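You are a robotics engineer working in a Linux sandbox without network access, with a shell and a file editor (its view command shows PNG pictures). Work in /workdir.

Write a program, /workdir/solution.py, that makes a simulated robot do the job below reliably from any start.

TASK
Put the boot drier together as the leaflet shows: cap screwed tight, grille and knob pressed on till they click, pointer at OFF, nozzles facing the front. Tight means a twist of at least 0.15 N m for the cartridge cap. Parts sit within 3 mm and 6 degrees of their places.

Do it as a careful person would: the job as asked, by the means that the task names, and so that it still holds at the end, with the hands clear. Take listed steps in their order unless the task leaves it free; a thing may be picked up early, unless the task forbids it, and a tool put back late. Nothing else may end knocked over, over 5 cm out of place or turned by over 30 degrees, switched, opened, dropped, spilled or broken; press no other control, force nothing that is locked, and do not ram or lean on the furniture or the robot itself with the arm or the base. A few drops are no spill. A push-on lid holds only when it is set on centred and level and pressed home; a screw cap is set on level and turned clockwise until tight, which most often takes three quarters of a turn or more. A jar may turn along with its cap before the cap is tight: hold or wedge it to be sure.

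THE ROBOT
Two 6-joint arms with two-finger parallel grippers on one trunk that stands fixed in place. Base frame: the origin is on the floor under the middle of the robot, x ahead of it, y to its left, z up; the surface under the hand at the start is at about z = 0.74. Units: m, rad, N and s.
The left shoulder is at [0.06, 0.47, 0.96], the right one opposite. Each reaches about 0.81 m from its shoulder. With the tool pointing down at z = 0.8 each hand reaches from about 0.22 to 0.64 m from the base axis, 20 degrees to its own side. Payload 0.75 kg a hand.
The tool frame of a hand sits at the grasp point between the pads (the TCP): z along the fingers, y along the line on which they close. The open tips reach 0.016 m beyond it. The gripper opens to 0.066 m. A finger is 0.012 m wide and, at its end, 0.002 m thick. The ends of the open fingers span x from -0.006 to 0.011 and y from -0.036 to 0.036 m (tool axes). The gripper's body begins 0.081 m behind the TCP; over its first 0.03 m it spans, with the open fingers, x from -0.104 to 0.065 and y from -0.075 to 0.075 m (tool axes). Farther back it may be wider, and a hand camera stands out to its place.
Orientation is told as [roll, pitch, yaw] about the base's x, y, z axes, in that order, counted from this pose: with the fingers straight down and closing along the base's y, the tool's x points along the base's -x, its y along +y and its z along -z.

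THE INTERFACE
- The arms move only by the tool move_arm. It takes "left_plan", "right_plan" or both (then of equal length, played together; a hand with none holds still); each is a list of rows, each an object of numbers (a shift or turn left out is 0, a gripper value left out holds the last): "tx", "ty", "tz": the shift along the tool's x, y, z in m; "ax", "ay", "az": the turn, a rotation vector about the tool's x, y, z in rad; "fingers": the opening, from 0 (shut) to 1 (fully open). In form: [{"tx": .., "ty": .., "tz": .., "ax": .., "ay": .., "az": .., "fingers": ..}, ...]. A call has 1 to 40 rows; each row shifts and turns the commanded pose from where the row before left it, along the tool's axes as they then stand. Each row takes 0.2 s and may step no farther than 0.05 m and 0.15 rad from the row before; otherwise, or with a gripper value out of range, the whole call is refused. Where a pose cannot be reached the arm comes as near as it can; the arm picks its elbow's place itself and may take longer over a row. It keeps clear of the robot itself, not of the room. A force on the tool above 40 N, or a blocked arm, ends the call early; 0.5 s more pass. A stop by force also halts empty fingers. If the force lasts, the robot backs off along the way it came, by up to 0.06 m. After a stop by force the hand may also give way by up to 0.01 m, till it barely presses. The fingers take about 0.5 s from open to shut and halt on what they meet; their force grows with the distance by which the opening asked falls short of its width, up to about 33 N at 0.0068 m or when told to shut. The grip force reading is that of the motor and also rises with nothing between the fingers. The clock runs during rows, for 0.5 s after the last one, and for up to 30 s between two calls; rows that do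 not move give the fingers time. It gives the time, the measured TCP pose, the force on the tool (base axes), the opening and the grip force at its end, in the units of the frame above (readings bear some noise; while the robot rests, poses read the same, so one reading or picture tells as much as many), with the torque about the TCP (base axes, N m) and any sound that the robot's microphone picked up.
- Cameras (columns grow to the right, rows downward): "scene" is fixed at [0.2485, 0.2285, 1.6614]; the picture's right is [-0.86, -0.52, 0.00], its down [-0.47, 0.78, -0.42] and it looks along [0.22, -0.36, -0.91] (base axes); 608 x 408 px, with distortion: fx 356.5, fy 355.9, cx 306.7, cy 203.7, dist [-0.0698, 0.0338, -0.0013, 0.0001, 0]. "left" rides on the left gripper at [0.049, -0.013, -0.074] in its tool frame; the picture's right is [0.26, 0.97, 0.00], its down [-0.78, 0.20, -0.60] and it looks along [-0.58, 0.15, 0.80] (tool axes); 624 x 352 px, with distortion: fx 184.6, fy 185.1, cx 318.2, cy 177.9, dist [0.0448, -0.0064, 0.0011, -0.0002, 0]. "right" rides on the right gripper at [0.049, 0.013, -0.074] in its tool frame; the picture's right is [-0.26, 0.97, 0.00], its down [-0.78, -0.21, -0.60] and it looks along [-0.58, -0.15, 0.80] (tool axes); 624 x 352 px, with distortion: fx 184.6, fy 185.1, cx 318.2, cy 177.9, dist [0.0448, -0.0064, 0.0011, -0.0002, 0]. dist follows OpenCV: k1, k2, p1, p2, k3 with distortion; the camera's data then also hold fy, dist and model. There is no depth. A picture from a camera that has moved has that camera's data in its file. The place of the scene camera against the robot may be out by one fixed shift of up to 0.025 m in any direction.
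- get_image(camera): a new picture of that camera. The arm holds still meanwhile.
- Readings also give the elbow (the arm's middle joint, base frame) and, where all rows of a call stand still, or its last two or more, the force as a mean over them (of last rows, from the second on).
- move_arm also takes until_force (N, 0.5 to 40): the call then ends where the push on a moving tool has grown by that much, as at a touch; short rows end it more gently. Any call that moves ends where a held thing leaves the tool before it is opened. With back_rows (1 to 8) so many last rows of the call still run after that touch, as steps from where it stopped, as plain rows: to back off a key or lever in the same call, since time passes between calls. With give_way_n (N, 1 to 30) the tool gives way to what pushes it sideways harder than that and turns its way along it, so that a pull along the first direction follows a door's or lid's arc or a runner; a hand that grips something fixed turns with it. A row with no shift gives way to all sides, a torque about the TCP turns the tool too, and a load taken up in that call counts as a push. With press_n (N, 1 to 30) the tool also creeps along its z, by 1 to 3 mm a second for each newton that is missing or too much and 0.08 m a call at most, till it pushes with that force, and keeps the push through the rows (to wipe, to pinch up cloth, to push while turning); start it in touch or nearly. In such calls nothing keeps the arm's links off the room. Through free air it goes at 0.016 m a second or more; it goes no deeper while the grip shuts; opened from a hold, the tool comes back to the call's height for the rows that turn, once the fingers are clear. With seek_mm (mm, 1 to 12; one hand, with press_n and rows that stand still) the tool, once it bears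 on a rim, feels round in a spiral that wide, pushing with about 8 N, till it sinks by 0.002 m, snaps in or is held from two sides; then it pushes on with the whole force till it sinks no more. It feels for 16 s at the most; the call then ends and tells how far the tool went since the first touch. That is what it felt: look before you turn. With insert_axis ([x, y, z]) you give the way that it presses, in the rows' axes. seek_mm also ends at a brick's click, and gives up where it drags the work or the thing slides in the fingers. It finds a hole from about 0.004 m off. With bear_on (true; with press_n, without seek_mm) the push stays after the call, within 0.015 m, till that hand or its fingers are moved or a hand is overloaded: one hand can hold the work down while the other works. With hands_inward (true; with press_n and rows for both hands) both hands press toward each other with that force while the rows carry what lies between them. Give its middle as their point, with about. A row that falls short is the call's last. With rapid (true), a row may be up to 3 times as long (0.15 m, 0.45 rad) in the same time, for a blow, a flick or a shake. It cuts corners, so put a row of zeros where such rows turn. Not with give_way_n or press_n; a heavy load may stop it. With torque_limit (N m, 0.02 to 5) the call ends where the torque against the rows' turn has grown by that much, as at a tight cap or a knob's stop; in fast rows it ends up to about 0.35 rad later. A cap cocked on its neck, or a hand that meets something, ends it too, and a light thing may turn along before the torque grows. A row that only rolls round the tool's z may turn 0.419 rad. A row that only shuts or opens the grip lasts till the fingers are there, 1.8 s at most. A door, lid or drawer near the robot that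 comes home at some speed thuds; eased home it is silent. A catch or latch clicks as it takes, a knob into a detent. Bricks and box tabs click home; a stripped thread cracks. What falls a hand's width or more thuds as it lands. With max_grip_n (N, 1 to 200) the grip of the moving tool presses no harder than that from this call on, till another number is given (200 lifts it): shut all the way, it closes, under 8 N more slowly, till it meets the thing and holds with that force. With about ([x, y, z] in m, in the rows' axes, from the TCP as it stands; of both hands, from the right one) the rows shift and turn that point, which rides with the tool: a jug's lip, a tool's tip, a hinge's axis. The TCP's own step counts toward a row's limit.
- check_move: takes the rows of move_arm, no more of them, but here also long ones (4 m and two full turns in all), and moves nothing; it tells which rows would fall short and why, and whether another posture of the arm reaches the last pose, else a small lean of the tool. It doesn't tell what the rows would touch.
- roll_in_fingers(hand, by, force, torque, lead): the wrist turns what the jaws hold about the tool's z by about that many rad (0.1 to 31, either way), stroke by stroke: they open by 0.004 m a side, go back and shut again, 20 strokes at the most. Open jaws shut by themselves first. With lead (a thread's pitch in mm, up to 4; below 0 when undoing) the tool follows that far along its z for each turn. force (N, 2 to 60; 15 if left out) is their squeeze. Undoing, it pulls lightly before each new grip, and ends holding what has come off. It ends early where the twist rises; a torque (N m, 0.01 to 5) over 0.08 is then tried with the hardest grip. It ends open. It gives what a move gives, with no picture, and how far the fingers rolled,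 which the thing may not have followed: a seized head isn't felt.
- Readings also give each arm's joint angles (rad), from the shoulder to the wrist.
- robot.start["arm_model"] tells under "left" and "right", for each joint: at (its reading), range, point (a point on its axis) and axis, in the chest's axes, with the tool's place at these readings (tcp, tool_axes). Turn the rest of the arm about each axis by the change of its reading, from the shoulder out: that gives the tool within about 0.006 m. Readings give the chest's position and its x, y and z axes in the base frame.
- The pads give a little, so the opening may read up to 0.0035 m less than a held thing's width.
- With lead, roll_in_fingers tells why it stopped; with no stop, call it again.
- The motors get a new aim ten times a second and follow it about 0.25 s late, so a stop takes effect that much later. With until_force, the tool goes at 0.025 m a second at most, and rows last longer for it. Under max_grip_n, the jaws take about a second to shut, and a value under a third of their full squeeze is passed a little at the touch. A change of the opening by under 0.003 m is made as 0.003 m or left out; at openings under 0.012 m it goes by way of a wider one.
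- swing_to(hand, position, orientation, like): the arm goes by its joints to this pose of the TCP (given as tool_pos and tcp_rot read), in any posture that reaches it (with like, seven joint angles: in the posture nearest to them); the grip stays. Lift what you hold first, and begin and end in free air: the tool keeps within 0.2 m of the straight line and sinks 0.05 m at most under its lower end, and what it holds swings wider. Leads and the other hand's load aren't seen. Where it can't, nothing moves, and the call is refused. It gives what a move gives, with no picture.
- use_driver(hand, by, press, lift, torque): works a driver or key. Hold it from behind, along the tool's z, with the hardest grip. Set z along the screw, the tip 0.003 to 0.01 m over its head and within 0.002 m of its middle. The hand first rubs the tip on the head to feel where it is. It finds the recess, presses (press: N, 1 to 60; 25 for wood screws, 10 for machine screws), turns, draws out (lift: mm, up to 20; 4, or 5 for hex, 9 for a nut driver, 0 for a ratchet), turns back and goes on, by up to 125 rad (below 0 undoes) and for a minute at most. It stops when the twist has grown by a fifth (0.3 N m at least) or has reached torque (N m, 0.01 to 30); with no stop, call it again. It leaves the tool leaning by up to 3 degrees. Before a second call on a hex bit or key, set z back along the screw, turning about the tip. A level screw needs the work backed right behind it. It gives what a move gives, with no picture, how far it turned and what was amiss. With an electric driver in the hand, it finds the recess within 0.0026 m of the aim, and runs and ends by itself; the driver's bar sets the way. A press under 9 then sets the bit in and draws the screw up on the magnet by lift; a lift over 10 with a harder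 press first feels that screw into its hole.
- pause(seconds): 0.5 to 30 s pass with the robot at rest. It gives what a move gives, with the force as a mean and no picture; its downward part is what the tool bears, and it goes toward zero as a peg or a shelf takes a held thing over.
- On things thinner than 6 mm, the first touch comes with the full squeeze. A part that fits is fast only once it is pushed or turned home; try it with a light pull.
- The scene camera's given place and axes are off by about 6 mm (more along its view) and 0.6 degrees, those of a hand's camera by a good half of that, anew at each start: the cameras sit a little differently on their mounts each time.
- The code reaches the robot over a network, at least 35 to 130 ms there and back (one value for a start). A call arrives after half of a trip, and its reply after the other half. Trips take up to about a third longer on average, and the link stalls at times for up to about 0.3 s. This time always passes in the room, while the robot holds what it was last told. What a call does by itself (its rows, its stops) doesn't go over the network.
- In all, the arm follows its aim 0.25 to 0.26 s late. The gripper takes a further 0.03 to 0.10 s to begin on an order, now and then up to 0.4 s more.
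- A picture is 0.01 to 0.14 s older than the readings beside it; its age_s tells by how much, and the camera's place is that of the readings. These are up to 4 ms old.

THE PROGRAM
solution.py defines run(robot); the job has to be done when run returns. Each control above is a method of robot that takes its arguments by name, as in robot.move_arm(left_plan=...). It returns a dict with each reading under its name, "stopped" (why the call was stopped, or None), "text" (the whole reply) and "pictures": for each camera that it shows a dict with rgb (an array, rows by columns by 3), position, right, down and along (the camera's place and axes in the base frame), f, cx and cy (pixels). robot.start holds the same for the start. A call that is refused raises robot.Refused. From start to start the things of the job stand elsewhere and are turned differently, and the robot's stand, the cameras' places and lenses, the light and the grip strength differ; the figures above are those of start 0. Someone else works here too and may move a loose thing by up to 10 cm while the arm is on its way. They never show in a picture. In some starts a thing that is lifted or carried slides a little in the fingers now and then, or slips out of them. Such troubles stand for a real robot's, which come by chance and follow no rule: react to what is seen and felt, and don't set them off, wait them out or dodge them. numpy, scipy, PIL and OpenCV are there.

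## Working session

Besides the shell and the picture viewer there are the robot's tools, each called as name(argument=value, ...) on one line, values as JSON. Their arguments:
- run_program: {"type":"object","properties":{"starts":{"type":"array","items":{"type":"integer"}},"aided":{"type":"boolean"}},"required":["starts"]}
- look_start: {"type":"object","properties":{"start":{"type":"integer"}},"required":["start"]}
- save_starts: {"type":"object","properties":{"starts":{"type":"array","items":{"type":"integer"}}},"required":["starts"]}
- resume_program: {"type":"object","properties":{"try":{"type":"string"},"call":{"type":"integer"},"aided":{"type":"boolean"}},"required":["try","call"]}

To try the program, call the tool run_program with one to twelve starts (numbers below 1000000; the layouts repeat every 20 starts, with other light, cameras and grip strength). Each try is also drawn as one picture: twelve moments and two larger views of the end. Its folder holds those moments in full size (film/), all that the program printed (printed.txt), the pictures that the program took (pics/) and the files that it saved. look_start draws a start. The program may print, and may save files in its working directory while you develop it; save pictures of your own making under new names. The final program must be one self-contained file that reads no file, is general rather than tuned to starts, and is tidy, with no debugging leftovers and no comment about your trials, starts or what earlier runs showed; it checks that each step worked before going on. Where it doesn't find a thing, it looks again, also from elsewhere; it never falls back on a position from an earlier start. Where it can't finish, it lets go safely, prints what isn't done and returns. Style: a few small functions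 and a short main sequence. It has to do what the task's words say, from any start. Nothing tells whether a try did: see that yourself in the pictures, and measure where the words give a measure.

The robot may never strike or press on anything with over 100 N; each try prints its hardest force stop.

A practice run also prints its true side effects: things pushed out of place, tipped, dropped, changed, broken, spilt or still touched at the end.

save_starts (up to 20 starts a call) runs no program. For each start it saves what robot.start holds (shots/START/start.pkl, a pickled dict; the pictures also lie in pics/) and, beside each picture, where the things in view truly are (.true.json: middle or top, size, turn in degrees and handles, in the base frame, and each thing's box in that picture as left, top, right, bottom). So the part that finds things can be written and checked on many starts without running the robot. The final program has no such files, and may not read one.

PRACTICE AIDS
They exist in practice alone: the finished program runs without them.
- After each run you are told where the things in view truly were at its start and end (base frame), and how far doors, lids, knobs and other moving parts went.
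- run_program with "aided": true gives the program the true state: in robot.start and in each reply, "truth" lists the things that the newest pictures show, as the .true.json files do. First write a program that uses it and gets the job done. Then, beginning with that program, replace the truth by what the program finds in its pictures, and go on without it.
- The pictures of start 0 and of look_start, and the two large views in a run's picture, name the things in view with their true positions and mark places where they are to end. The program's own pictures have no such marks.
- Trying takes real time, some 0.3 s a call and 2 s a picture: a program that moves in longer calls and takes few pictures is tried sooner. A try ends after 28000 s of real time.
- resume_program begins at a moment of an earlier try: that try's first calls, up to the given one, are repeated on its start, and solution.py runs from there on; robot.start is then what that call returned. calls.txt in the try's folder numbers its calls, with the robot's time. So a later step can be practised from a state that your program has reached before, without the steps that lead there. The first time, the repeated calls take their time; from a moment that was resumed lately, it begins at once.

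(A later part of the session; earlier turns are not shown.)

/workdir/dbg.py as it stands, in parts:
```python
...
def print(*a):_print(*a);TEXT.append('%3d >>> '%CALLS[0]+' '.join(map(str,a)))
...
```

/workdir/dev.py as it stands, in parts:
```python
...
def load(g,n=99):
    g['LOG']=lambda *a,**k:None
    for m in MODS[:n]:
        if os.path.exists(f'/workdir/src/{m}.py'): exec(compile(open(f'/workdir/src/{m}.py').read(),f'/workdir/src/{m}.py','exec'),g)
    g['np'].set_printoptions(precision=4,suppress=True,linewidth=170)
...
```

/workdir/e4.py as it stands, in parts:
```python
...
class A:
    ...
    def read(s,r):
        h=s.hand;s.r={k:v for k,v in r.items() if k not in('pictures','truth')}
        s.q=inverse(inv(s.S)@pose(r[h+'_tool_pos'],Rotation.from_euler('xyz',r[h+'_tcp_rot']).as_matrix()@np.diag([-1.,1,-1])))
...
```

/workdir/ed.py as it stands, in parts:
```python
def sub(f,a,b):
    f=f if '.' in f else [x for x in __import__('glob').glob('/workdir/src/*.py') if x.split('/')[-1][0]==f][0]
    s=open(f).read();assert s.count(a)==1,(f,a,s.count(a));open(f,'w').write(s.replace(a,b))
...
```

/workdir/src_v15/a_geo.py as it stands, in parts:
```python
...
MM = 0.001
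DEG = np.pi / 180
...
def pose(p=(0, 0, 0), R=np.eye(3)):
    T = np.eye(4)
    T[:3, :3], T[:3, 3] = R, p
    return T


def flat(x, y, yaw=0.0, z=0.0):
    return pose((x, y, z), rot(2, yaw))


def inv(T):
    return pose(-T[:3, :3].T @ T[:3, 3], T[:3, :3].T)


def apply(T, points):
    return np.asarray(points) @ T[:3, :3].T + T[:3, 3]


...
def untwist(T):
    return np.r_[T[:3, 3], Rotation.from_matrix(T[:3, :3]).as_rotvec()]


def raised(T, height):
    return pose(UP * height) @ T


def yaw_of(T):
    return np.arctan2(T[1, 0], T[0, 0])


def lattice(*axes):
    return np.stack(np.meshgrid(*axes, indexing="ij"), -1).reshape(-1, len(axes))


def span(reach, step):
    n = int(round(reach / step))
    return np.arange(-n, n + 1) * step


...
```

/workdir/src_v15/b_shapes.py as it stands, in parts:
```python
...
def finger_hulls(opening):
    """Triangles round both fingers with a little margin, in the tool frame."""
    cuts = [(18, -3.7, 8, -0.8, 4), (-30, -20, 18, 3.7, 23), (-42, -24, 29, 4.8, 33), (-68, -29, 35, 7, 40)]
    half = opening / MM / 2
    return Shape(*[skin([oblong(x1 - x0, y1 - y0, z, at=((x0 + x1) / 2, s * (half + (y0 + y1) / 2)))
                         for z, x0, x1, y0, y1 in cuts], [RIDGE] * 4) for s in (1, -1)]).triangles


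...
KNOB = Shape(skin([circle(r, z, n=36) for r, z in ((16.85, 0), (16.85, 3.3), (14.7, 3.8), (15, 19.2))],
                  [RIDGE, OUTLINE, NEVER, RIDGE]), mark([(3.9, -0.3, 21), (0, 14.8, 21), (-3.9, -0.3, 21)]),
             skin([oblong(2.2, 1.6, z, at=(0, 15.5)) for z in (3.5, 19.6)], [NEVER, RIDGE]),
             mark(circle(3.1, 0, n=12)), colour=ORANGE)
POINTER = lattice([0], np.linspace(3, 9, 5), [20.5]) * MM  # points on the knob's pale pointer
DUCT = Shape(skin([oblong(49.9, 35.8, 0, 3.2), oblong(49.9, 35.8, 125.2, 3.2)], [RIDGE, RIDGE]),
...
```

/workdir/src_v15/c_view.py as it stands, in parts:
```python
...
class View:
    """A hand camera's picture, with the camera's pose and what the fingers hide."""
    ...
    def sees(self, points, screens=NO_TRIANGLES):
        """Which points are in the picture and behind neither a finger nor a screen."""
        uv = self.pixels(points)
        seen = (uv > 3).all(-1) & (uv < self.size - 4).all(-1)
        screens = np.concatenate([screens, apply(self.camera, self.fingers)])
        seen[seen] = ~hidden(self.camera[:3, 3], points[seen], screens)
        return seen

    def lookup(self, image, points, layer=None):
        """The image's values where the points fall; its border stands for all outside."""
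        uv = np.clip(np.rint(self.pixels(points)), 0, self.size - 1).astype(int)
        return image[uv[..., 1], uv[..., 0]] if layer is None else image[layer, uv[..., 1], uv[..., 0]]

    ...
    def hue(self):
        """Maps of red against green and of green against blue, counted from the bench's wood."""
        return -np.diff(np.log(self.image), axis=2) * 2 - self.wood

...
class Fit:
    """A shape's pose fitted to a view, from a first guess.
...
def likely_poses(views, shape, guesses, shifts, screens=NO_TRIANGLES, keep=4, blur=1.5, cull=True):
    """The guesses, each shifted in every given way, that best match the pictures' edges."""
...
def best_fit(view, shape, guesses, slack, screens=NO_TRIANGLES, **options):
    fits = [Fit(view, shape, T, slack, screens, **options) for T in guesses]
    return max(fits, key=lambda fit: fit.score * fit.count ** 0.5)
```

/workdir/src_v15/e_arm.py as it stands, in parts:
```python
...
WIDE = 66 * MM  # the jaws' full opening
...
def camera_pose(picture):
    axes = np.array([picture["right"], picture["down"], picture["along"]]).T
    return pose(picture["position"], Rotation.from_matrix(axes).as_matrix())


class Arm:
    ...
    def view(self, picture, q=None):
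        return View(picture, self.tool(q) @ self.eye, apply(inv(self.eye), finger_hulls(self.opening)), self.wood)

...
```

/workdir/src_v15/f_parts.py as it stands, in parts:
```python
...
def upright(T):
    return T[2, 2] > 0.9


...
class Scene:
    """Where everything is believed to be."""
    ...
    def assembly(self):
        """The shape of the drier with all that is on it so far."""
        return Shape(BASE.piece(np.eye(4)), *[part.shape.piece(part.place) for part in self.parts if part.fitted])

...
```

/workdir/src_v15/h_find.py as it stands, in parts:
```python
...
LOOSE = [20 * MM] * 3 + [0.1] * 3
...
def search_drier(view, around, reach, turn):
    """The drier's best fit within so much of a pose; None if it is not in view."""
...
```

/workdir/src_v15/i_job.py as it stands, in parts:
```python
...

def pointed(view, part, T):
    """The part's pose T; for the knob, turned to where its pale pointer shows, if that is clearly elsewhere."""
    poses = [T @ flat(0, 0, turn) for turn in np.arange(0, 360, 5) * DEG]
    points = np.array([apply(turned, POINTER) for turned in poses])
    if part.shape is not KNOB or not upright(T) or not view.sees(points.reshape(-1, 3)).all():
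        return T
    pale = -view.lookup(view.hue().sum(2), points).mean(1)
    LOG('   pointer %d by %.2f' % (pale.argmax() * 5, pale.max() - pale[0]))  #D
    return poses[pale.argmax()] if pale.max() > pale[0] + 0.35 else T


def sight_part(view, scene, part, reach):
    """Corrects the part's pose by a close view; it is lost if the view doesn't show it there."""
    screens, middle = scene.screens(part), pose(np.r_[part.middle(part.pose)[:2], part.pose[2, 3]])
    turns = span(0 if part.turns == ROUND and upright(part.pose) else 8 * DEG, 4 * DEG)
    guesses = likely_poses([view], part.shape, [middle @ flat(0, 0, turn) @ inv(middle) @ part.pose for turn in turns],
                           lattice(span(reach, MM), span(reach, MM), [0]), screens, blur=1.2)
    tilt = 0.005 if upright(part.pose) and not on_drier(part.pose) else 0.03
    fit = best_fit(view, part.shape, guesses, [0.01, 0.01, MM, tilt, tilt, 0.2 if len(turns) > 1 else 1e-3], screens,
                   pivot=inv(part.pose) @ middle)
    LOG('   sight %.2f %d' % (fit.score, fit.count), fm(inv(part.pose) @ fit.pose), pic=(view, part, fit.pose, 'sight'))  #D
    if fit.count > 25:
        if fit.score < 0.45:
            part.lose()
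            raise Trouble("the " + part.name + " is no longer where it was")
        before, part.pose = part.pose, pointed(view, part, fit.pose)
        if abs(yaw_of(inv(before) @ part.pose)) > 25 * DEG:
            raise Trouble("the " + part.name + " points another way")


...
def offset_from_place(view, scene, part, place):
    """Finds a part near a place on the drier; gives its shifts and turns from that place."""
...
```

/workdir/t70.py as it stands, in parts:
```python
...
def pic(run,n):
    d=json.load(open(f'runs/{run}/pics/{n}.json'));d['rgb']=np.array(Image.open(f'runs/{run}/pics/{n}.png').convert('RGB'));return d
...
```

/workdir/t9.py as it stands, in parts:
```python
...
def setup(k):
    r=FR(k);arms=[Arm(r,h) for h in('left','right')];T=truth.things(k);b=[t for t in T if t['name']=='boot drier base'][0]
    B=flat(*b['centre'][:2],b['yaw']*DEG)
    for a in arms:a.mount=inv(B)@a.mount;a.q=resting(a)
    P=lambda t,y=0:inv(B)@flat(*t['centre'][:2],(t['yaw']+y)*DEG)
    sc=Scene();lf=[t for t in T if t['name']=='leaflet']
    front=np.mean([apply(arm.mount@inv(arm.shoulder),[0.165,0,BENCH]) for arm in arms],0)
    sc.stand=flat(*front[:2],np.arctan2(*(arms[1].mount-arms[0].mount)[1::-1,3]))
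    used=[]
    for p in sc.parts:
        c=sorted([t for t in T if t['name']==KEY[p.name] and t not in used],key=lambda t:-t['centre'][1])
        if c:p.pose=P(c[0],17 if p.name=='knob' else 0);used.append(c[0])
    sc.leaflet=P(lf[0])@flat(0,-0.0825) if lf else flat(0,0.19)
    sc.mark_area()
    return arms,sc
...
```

View /workdir/v329.png

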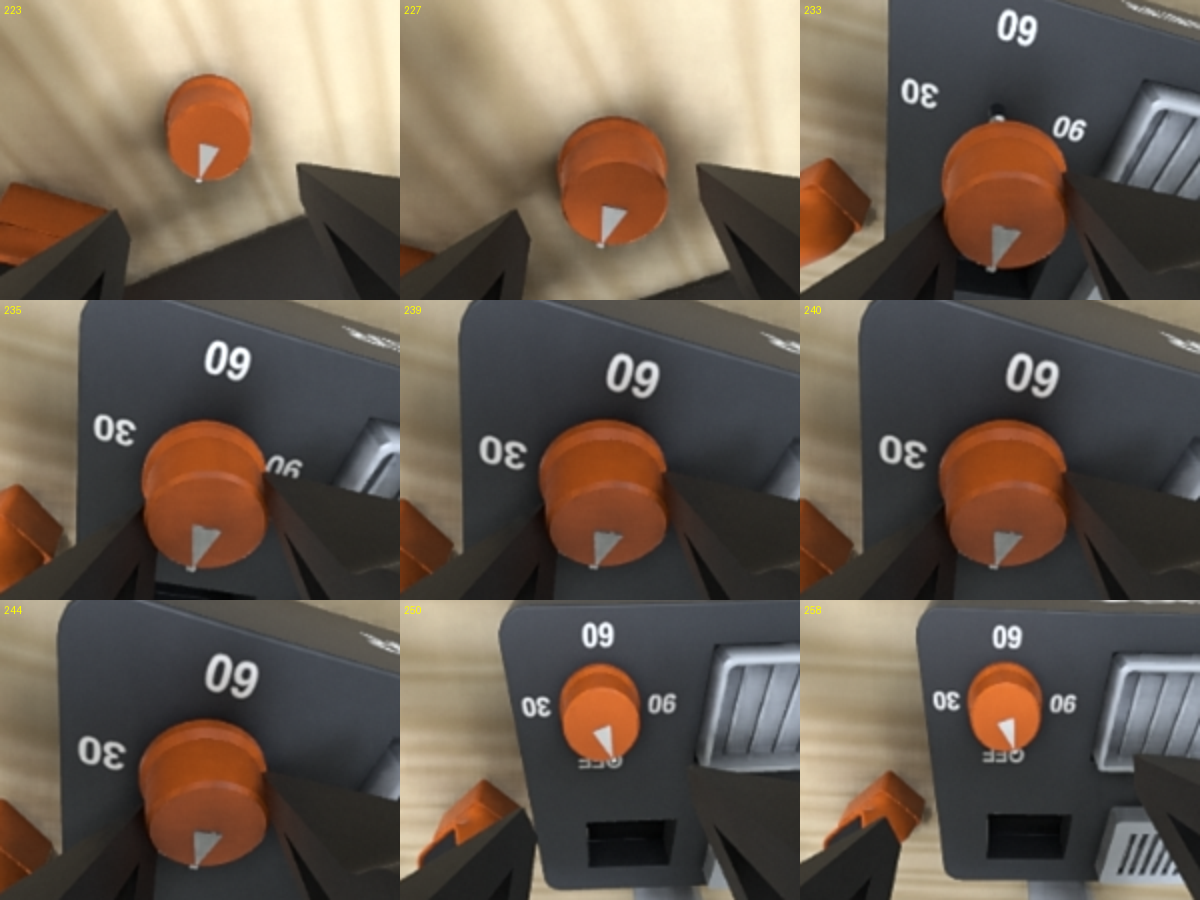

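```bash
cd /workdir && cat > t79.py <<'EOF'
from t70 import *
import t70
fm=lambda T:np.r_[untwist(T)[:3]*1000,untwist(T)[3:]/DEG].round(1)
t70.fm=fm;t70.LOG=lambda *a,**k:print(*a)
def knob_view(run,n,drier):
    P=pic(run,n);v=View(P,inv(drier)@camera_pose(P));f=search_drier(v,np.eye(4),0.03,8*DEG)
    return View(P,inv(f.pose)@v.camera)
if __name__=='__main__':
  for n in('250_right','258_right'):
    v=knob_view('048_start329',n,flat(0.462,0.07,-91*DEG,0.74));scene=Scene()
    for p in scene.parts[:5]:p.pose,p.fitted=p.place,True
    k=scene.parts[5];k.pose=k.place
    off=offset_from_place(v,scene,k,raised(k.place,2*MM*(n[:3]=='250')));print(n,off[5]/DEG)
    turns=np.arange(-10,36,5)
    for name,pts in(('now',POINTER),('outer',lattice([0],np.linspace(7,12,5),[20.5])*MM)):
        print(name,[round(float(-v.lookup(v.hue().sum(2),apply(k.pose@flat(0,0,t*DEG),pts)).mean()),2) for t in turns])
    for t in (0,10,20):
        f=Fit(v,KNOB,k.pose@flat(0,0,t*DEG),[MM]*3+[0.015,0.015,0.1]);print('  fit from',t,round(f.score,2),fm(inv(k.pose)@f.pose))
EOF
python3 t79.py; sed -n '/^class Fit/,/^def likely/p' src/c_view.py | head -50
```

```text
class Fit:
    """A shape's pose fitted to a view, from a first guess.

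    slack is how far the pose may plausibly lie from the expected one: three shifts and three
    turns along the axes of the frame pivot (given in the shape's frame).
    """

    def __init__(self, view, shape, guess, slack, screens=NO_TRIANGLES, reaches=(4, 3, 2, 2),
                 pivot=np.eye(4), expected=None):
        home = (guess if expected is None else expected) @ pivot
        frame, prior = guess @ pivot, 1 / np.square(slack)
        self.pose, self.score, self.count, self.weight = guess, 0.0, 0, np.zeros((6, 6))
        for reach in reaches:
            points, normal = view.edge_points(shape, frame @ inv(pivot), screens)
            if len(points) < 12:
                return
            points = apply(inv(pivot), points)
            uv = view.pixels(apply(frame, points))
            distance, weight = view.edges_near(uv, normal, reach, shape.colour)
            moved = [view.pixels(apply(frame @ twist(x), points)) for x in np.eye(6) * 1e-5]
            slopes = ((moved - uv) * normal).sum(2).T / 1e-5
            off, step = untwist(inv(home) @ frame), np.zeros(6)
            for _ in range(5):
                w = weight / (1 + ((distance - slopes @ step) / (0.3 * reach)) ** 2) ** 2
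                information = slopes.T @ (w[:, None] * slopes)
                step = np.linalg.solve(information + np.diag(prior), slopes.T @ (w * distance) - prior * off)
            frame = frame @ twist(step)
        self.pose, self.count, self.weight = frame @ inv(pivot), len(points), information
        self.score = float((weight * np.exp(-0.5 * ((distance - slopes @ step) / 0.6) ** 2)).mean())


def likely_poses(views, shape, guesses, shifts, screens=NO_TRIANGLES, keep=4, blur=1.5, cull=True):Traceback (most recent call last):
  File "/workdir/t79.py", line 10, in <module>
    v=knob_view('048_start329',n,flat(0.462,0.07,-91*DEG,0.74));scene=Scene()
  File "/workdir/t79.py", line 7, in knob_view
    return View(P,inv(f.pose)@v.camera)
                      ^^^^^^
AttributeError: 'NoneType' object has no attribute 'pose'
```

```bash
cd /workdir && python3 - <<'EOF'
s=open('t79.py').read()
s=s.replace('''f=search_drier(v,np.eye(4),0.03,8*DEG)
''','''sc=Scene()
    for p in sc.parts[:6]:p.pose,p.fitted=p.place,True
    sh=sc.assembly();fh=apply(inv(pose([0.049,0.013,-0.074],Rotation.from_matrix(np.array([[-0.26,0.97,0],[-0.78,-0.21,-0.6],[-0.58,-0.15,0.8]]).T).as_matrix())),finger_hulls(WIDE))
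    v=View(P,v.camera,fh)
    f=best_fit(v,sh,likely_poses([v],sh,[flat(0,0,y) for y in span(8*DEG,2*DEG)],lattice(*[span(0.03,3*MM)]*3),keep=10,blur=2),LOOSE,reaches=(8,6,4,3,2,2));print('drier',f.score,f.count)
''').replace("View(P,inv(f.pose)@v.camera)","View(P,inv(f.pose)@v.camera,fh)")
open('t79.py','w').write(s)
EOF
python3 t79.py
```

```text
drier 0.6371201141300649 1009
   drier 0.62 904 [ 0.1  0.   0.  -0.   0.   0. ]
   after 0.79 109 [-0.  -0.6 -0.5  0.3  0.   2.4] other 0.82 107 [-0.1 -0.3 -1.2  0.5 -0.1  5.9]
   pointer 15 by 0.25
250_right 2.4411345013697696
now [-0.65, -0.52, -0.3, -0.17, -0.1, -0.05, -0.08, -0.2, -0.21, -0.44]
outer [-1.19, -1.07, -0.89, -0.65, -0.36, -0.23, -0.32, -0.57, -0.86, -1.12]
  fit from 0 0.8 [ 0.   0.1 -0.2  0.1 -0.   0.5]
  fit from 10 0.83 [ 0.   0.1 -0.2  0.1 -0.1  9.4]
  fit from 20 0.9 [ 0.   0.1 -0.2  0.1  0.  16.2]
drier 0.7242139787176746 934
   drier 0.73 831 [-0.   0.2  0.1 -0.1 -0.1  0. ]
   after 0.78 100 [ 0.2 -0.4 -0.2  0.1  0.   3. ] other 0.81 99 [ 0.1 -0.3 -0.2  0.3 -0.   4.5]
   pointer 15 by 0.17
258_right 2.9575534994783093
now [-0.62, -0.42, -0.22, -0.22, -0.1, -0.05, -0.07, -0.17, -0.37, -0.37]
outer [-1.18, -0.99, -0.72, -0.55, -0.34, -0.23, -0.35, -0.59, -0.93, -1.08]
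  fit from 0 0.8 [ 0.  -0.   0.1  0.  -0.1  3.3]
  fit from 10 0.88 [ 0.   0.1 -0.   0.1 -0.1 13.6]
  fit from 20 0.88 [ 0.1 -0.   0.1  0.1 -0.  15.9]
```

```bash
cd /workdir && python3 - <<'EOF'
from ed import *
sub('b','np.linspace(3, 9, 5), [20.5]) * MM  # points on the knob\'s pale pointer','np.linspace(7, 12, 5), [20.5]) * MM  # points near the tip of the knob\'s pale pointer')
s=open('src/i_job.py').read();a=s.index('def pointed(');b=s.index('def sight_part(')
s=s[:a]+'''def pointed(view, part, T):
    """The part's pose T; for the knob, fitted anew from where its pale pointer shows, if that is elsewhere."""
    if part.shape is not KNOB or not upright(T):
        return T
    poses = [T @ flat(0, 0, turn) for turn in np.arange(0, 360, 2) * DEG]
    points = np.array([apply(turned, POINTER) for turned in poses])
    seen = view.sees(points.reshape(-1, 3)).reshape(len(poses), -1).all(1)
    pale = -view.lookup(view.hue().sum(2), points).mean(1)
    best = np.where(seen, pale, -np.inf).argmax()
    LOG('   pointer %d by %.2f over %.2f seen %d %.2f' % (best * 2, pale[best] - pale[0], pale[best] - np.median(pale), seen[0], seen.mean()))  #D
    if seen[0] and pale[best] > max(pale[0] + 0.1, np.median(pale) + 0.5):
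        return Fit(view, KNOB, poses[best], [0.3 * MM] * 3 + [0.005, 0.005, 0.1], reaches=(3, 2, 2)).pose
    return T


'''+s[b:]
open('src/i_job.py','w').write(s)
EOF
python3 t79.py | grep -E "_right|pointer"; cat > t80.py <<'EOF'
from t70 import *
import t70
k=Scene().parts[5];rows=[];last=[]
t70.LOG=lambda *a,**kw:last.append(a[0])
for f in sorted(glob.glob('runs/*/log.pkl')):
    for i,P in enumerate(pickle.load(open(f,'rb'))):
        if P['name']=='knob' and P['tag'] in('sight','held','after') and upright(P['T']):
            v=View(P['pic'],P['cam'],P['fingers']);T=pointed(v,k,P['T']);m=re.findall(r'-?[\d.]+',last[-1])
            rows.append((f.split('/')[1],i,P['tag'],yaw_of(inv(P['T'])@T)/DEG,*map(float,m)))
print(len(rows),'pictures')
for tag in('sight','held','after'):
    R=[r for r in rows if r[2]==tag];A=np.array([r[3:] for r in R])
    print(tag,len(R),'changed',(A[:,0]!=0).sum(),'>3deg',(abs(A[:,0])>3).sum(),'contrast pct',np.percentile(A[:,3],[0,2,10,50]).round(2),'seen0',A[:,4].mean().round(2))
for r in rows:
    if abs(r[3])>3:print(r[0],r[1],r[2],'%.1f'%r[3],r[4:7])
EOF
python3 t80.py | head -50
```

```text
   pointer 16 by 0.66 over 1.13 seen 1 1.00
250_right 18.930869014811325
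   pointer 16 by 0.49 over 1.13 seen 1 1.00
258_right 17.784185112958138
514 pictures
sight 201 changed 201 >3deg 44 contrast pct [0.07 0.6  0.76 1.22] seen0 1.0
held 225 changed 225 >3deg 61 contrast pct [0.58 0.66 0.97 1.31] seen0 1.0
after 88 changed 88 >3deg 24 contrast pct [0.86 0.87 0.94 1.06] seen0 1.0
039_start262 38 sight -120.6 (238.0, 0.52, 0.59)
039_start262 39 sight -115.9 (244.0, 0.53, 0.61)
039_start262 40 sight -110.3 (250.0, 0.56, 0.65)
039_start262 41 sight -109.3 (252.0, 0.6, 0.7)
039_start262 42 held -110.7 (250.0, 1.26, 1.19)
039_start262 43 held -121.2 (240.0, 1.21, 1.14)
039_start262 44 held -125.1 (236.0, 1.2, 1.12)
039_start262 45 held -126.1 (234.0, 1.21, 1.11)
039_start262 46 held -128.5 (234.0, 1.22, 1.12)
039_start262 47 held -125.8 (236.0, 1.26, 1.17)
039_start262 48 held -124.0 (238.0, 1.26, 1.18)
039_start262 49 held -126.2 (236.0, 1.26, 1.17)
039_start262 50 after -118.9 (240.0, 1.45, 1.24)
039_start262 51 after -120.4 (242.0, 1.35, 1.05)
039_start262 52 sight -123.7 (236.0, 1.29, 1.24)
039_start262 53 sight -128.1 (232.0, 1.43, 1.36)
039_start262 54 sight -138.1 (222.0, 1.42, 1.39)
039_start262 55 sight -151.1 (210.0, 1.38, 1.34)
039_start262 56 held -151.5 (208.0, 1.29, 1.21)
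039_start262 57 held -153.8 (206.0, 1.28, 1.2)
039_start262 58 held -153.5 (206.0, 1.24, 1.21)
039_start262 59 held -154.0 (206.0, 1.25, 1.21)
039_start262 60 held -152.8 (206.0, 1.25, 1.2)
039_start262 61 after -151.7 (208.0, 1.42, 1.24)
039_start262 62 after -148.6 (212.0, 1.37, 1.07)
039_start262 63 sight -141.9 (218.0, 1.41, 1.3)
039_start262 64 sight -152.6 (206.0, 1.38, 1.37)
039_start262 65 sight -151.7 (208.0, 1.45, 1.42)
039_start262 66 sight -161.0 (198.0, 1.37, 1.34)
039_start262 67 held -168.1 (192.0, 1.33, 1.32)
039_start262 68 held -160.3 (198.0, 1.33, 1.33)
039_start262 69 held -162.6 (196.0, 1.31, 1.29)
039_start262 70 held -163.3 (196.0, 1.33, 1.3)
039_start262 71 held -165.6 (194.0, 1.32, 1.28)
039_start262 72 held -170.6 (188.0, 1.27, 1.24)
039_start262 73 held -171.9 (186.0, 1.28, 1.26)
039_start262 74 after 179.1 (180.0, 1.46, 1.21)
039_start262 75 after -175.7 (184.0, 1.34, 1.05)
039_start262 76 sight -176.6 (184.0, 1.43, 1.21)
039_start262 77 sight 178.5 (180.0, 1.44, 1.42)
039_start262 78 sight 178.1 (180.0, 1.45, 1.44)
039_start262 79 sight 174.2 (174.0, 1.43, 1.43)
039_start262 80 held 173.8 (176.0, 1.36, 1.36)
039_start262 81 held 173.6 (174.0, 1.37, 1.4)
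039_start262 82 held 173.1 (176.0, 1.35, 1.36)
039_start262 83 held 172.4 (174.0, 1.38, 1.37)
```

```bash
cd /workdir && sed -i "s/for f in sorted(glob.glob('runs\/\*\/log.pkl')):/for f in sorted(f for f in glob.glob('runs\/*\/log.pkl') if '039_' not in f):/; s/(A\[:,0\]!=0)/(abs(A[:,0])>0.01)/" t80.py && python3 t80.py | head -40; ls runs/048_start328/pics | grep -c png
```

```text
383 pictures
sight 157 changed 0 >3deg 0 contrast pct [0.07 0.6  0.8  1.2 ] seen0 1.0
held 161 changed 0 >3deg 0 contrast pct [0.58 0.66 0.93 1.34] seen0 1.0
after 65 changed 3 >3deg 3 contrast pct [0.86 0.87 0.93 1.06] seen0 1.0
040_start271 46 after -17.9 (342.0, 0.85, 1.06)
040_start271 47 after -11.8 (348.0, 0.56, 0.98)
041_start253 51 after -7.0 (352.0, 0.27, 1.0)
314
```

View /workdir/runs/048_start328/film.png

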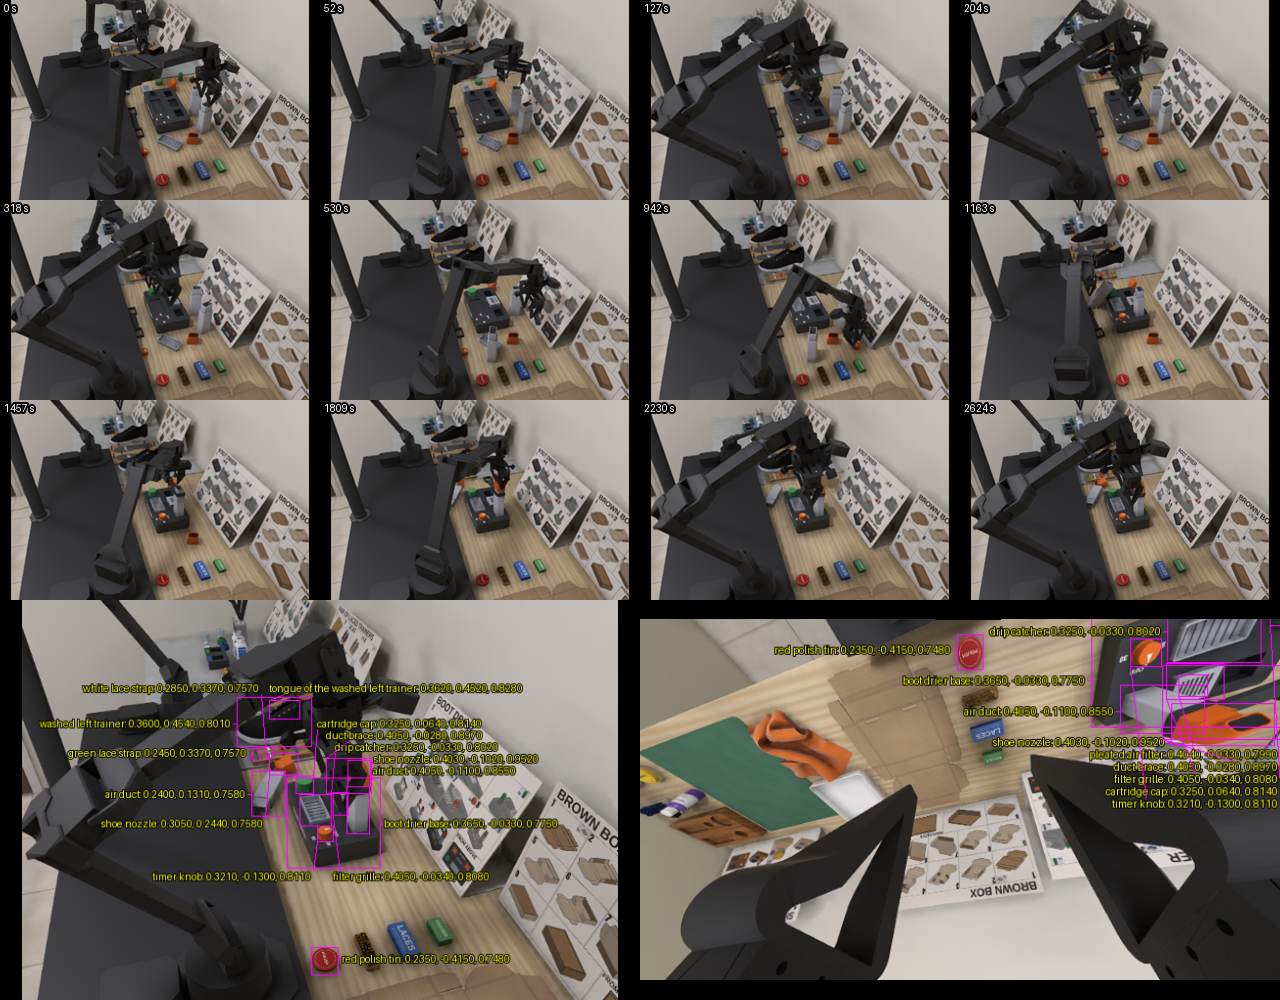

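```bash
cd /workdir; ls; wc -l src/*; cat runs/048_start328/printed.txt; ls runs/048_start328/pics | wc -l
```

```text
T.pkl
b1.py
b2.py
b3.py
cal0.py
cal1.pkl
clean_v14.py
clean_v15.py
dbg.py
dev.py
e1.py
e10.py
e11.py
e12.py
e13.py
e14.py
e15.py
e16.py
e17.py
e18.py
e19.py
e2.py
e20.py
e21.py
e22.py
e23.py
e24.py
e25.py
e26.py
e27.py
e28.py
e29.py
e3.py
e30.py
e31.py
e32.py
e33.py
e34.py
e35.py
e36.py
e37.py
e38.py
e39.py
e4.py
e40.py
e41.py
e5.py
e6.py
e7.py
e8.py
e9.py
ed.py
f1.py
f2.py
f3.py
fit.py
geo.py
k1.py
k2.py
k3.py
k4.py
kin.py
lg.py
lib0.py
masks0.pkl
mount.pkl
moves0.pkl
moves1.pkl
noz.pkl
nozP.npy
o1.txt
o2.txt
o3.txt
p1.py
p2.py
p312.pkl
pics
plot.py
pm.py
r72a.pkl
r72a.txt
r75.txt
res.py
res0.pkl
res1.pkl
res2.pkl
runs
sab.py
sab2.py
sab3.py
sab4.py
sheet.py
shots
solution.py
src
src_v1
src_v10
src_v11
src_v12
src_v13
src_v14
src_v15
src_v2
src_v3
src_v4
src_v5
src_v6
src_v7
src_v8
src_v9
start0
sv.py
t1.py
t10.py
t11.py
t12.py
t13.py
t14.py
t15.py
t16.py
t17.py
t18.py
t19.py
t2.py
t20.py
t21.py
t22.py
t23.py
t24.py
t25.py
t26.py
t27.py
t28.py
t29.py
t3.py
t30.py
t31.py
t32.py
t33.py
t34.py
t35.py
t36.py
t37.py
t38.py
t39.py
t4.py
t40.py
t41.py
t42.py
t43.py
t44.py
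t45.py
t46.py
t47.py
t48.py
t49.py
t5.py
t50.py
t51.py
t52.py
t53.py
t54.py
t55.py
t56.py
t57.py
t58.py
t59.py
t6.py
t60.py
t61.py
t62.py
t63.py
t64.py
t65.py
t66.py
t67.py
t68.py
t69.py
t7.py
t70.py
t71.py
t72.py
t73.py
t74.py
t75.py
t76.py
t77.py
t78.py
t79.py
t8.py
t80.py
t9.py
truth.py
v
v312.png
v314.png
v319.png
v329.png
views0.pkl
x0.py
x1.py
x2.py
x3.py
   82 src/a_geo.py
  139 src/b_shapes.py
  200 src/c_view.py
   42 src/d_kin.py
  162 src/e_arm.py
  159 src/f_parts.py
  313 src/g_plan.py
  231 src/h_find.py
  491 src/i_job.py
 1819 total
Trying again: the filter is no longer where it was
Trying again: the drip catcher is not in the fingers
Trying again: the drip catcher is no longer where it was
Trying again: the drip catcher is no longer where it was
Trying again: the drip catcher is no longer where it was
Trying again: the knob is no longer where it was
Trying again: the knob doesn't sit right for pressing
Trying again: the right hand stopped: stopped in row 9 (right hand): the force on the tool passed its limit at 40 N (the readings are from after the stop); the commanded pose is now the measured one
Trying again: the right hand stopped: out of reach
Trying again: the brace is not in the fingers
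Trying again: the brace is not in its place
Trying again: the brace is not in its place
Trying again: the shoe nozzle is not in its place
Trying again: the shoe nozzle is no longer where it was
Trying again: the shoe nozzle is not in its place
Trying again: the shoe nozzle is no longer where it was
Trying again: the shoe nozzle is not in its place
Trying again: the shoe nozzle is no longer where it was
Trying again: the shoe nozzle is no longer where it was
Trying again: the shoe nozzle is no longer where it was
Trying again: the shoe nozzle is no longer where it was
Stopped: the shoe nozzle could not be fitted
Not done: shoe nozzle, shoe nozzle
628
```

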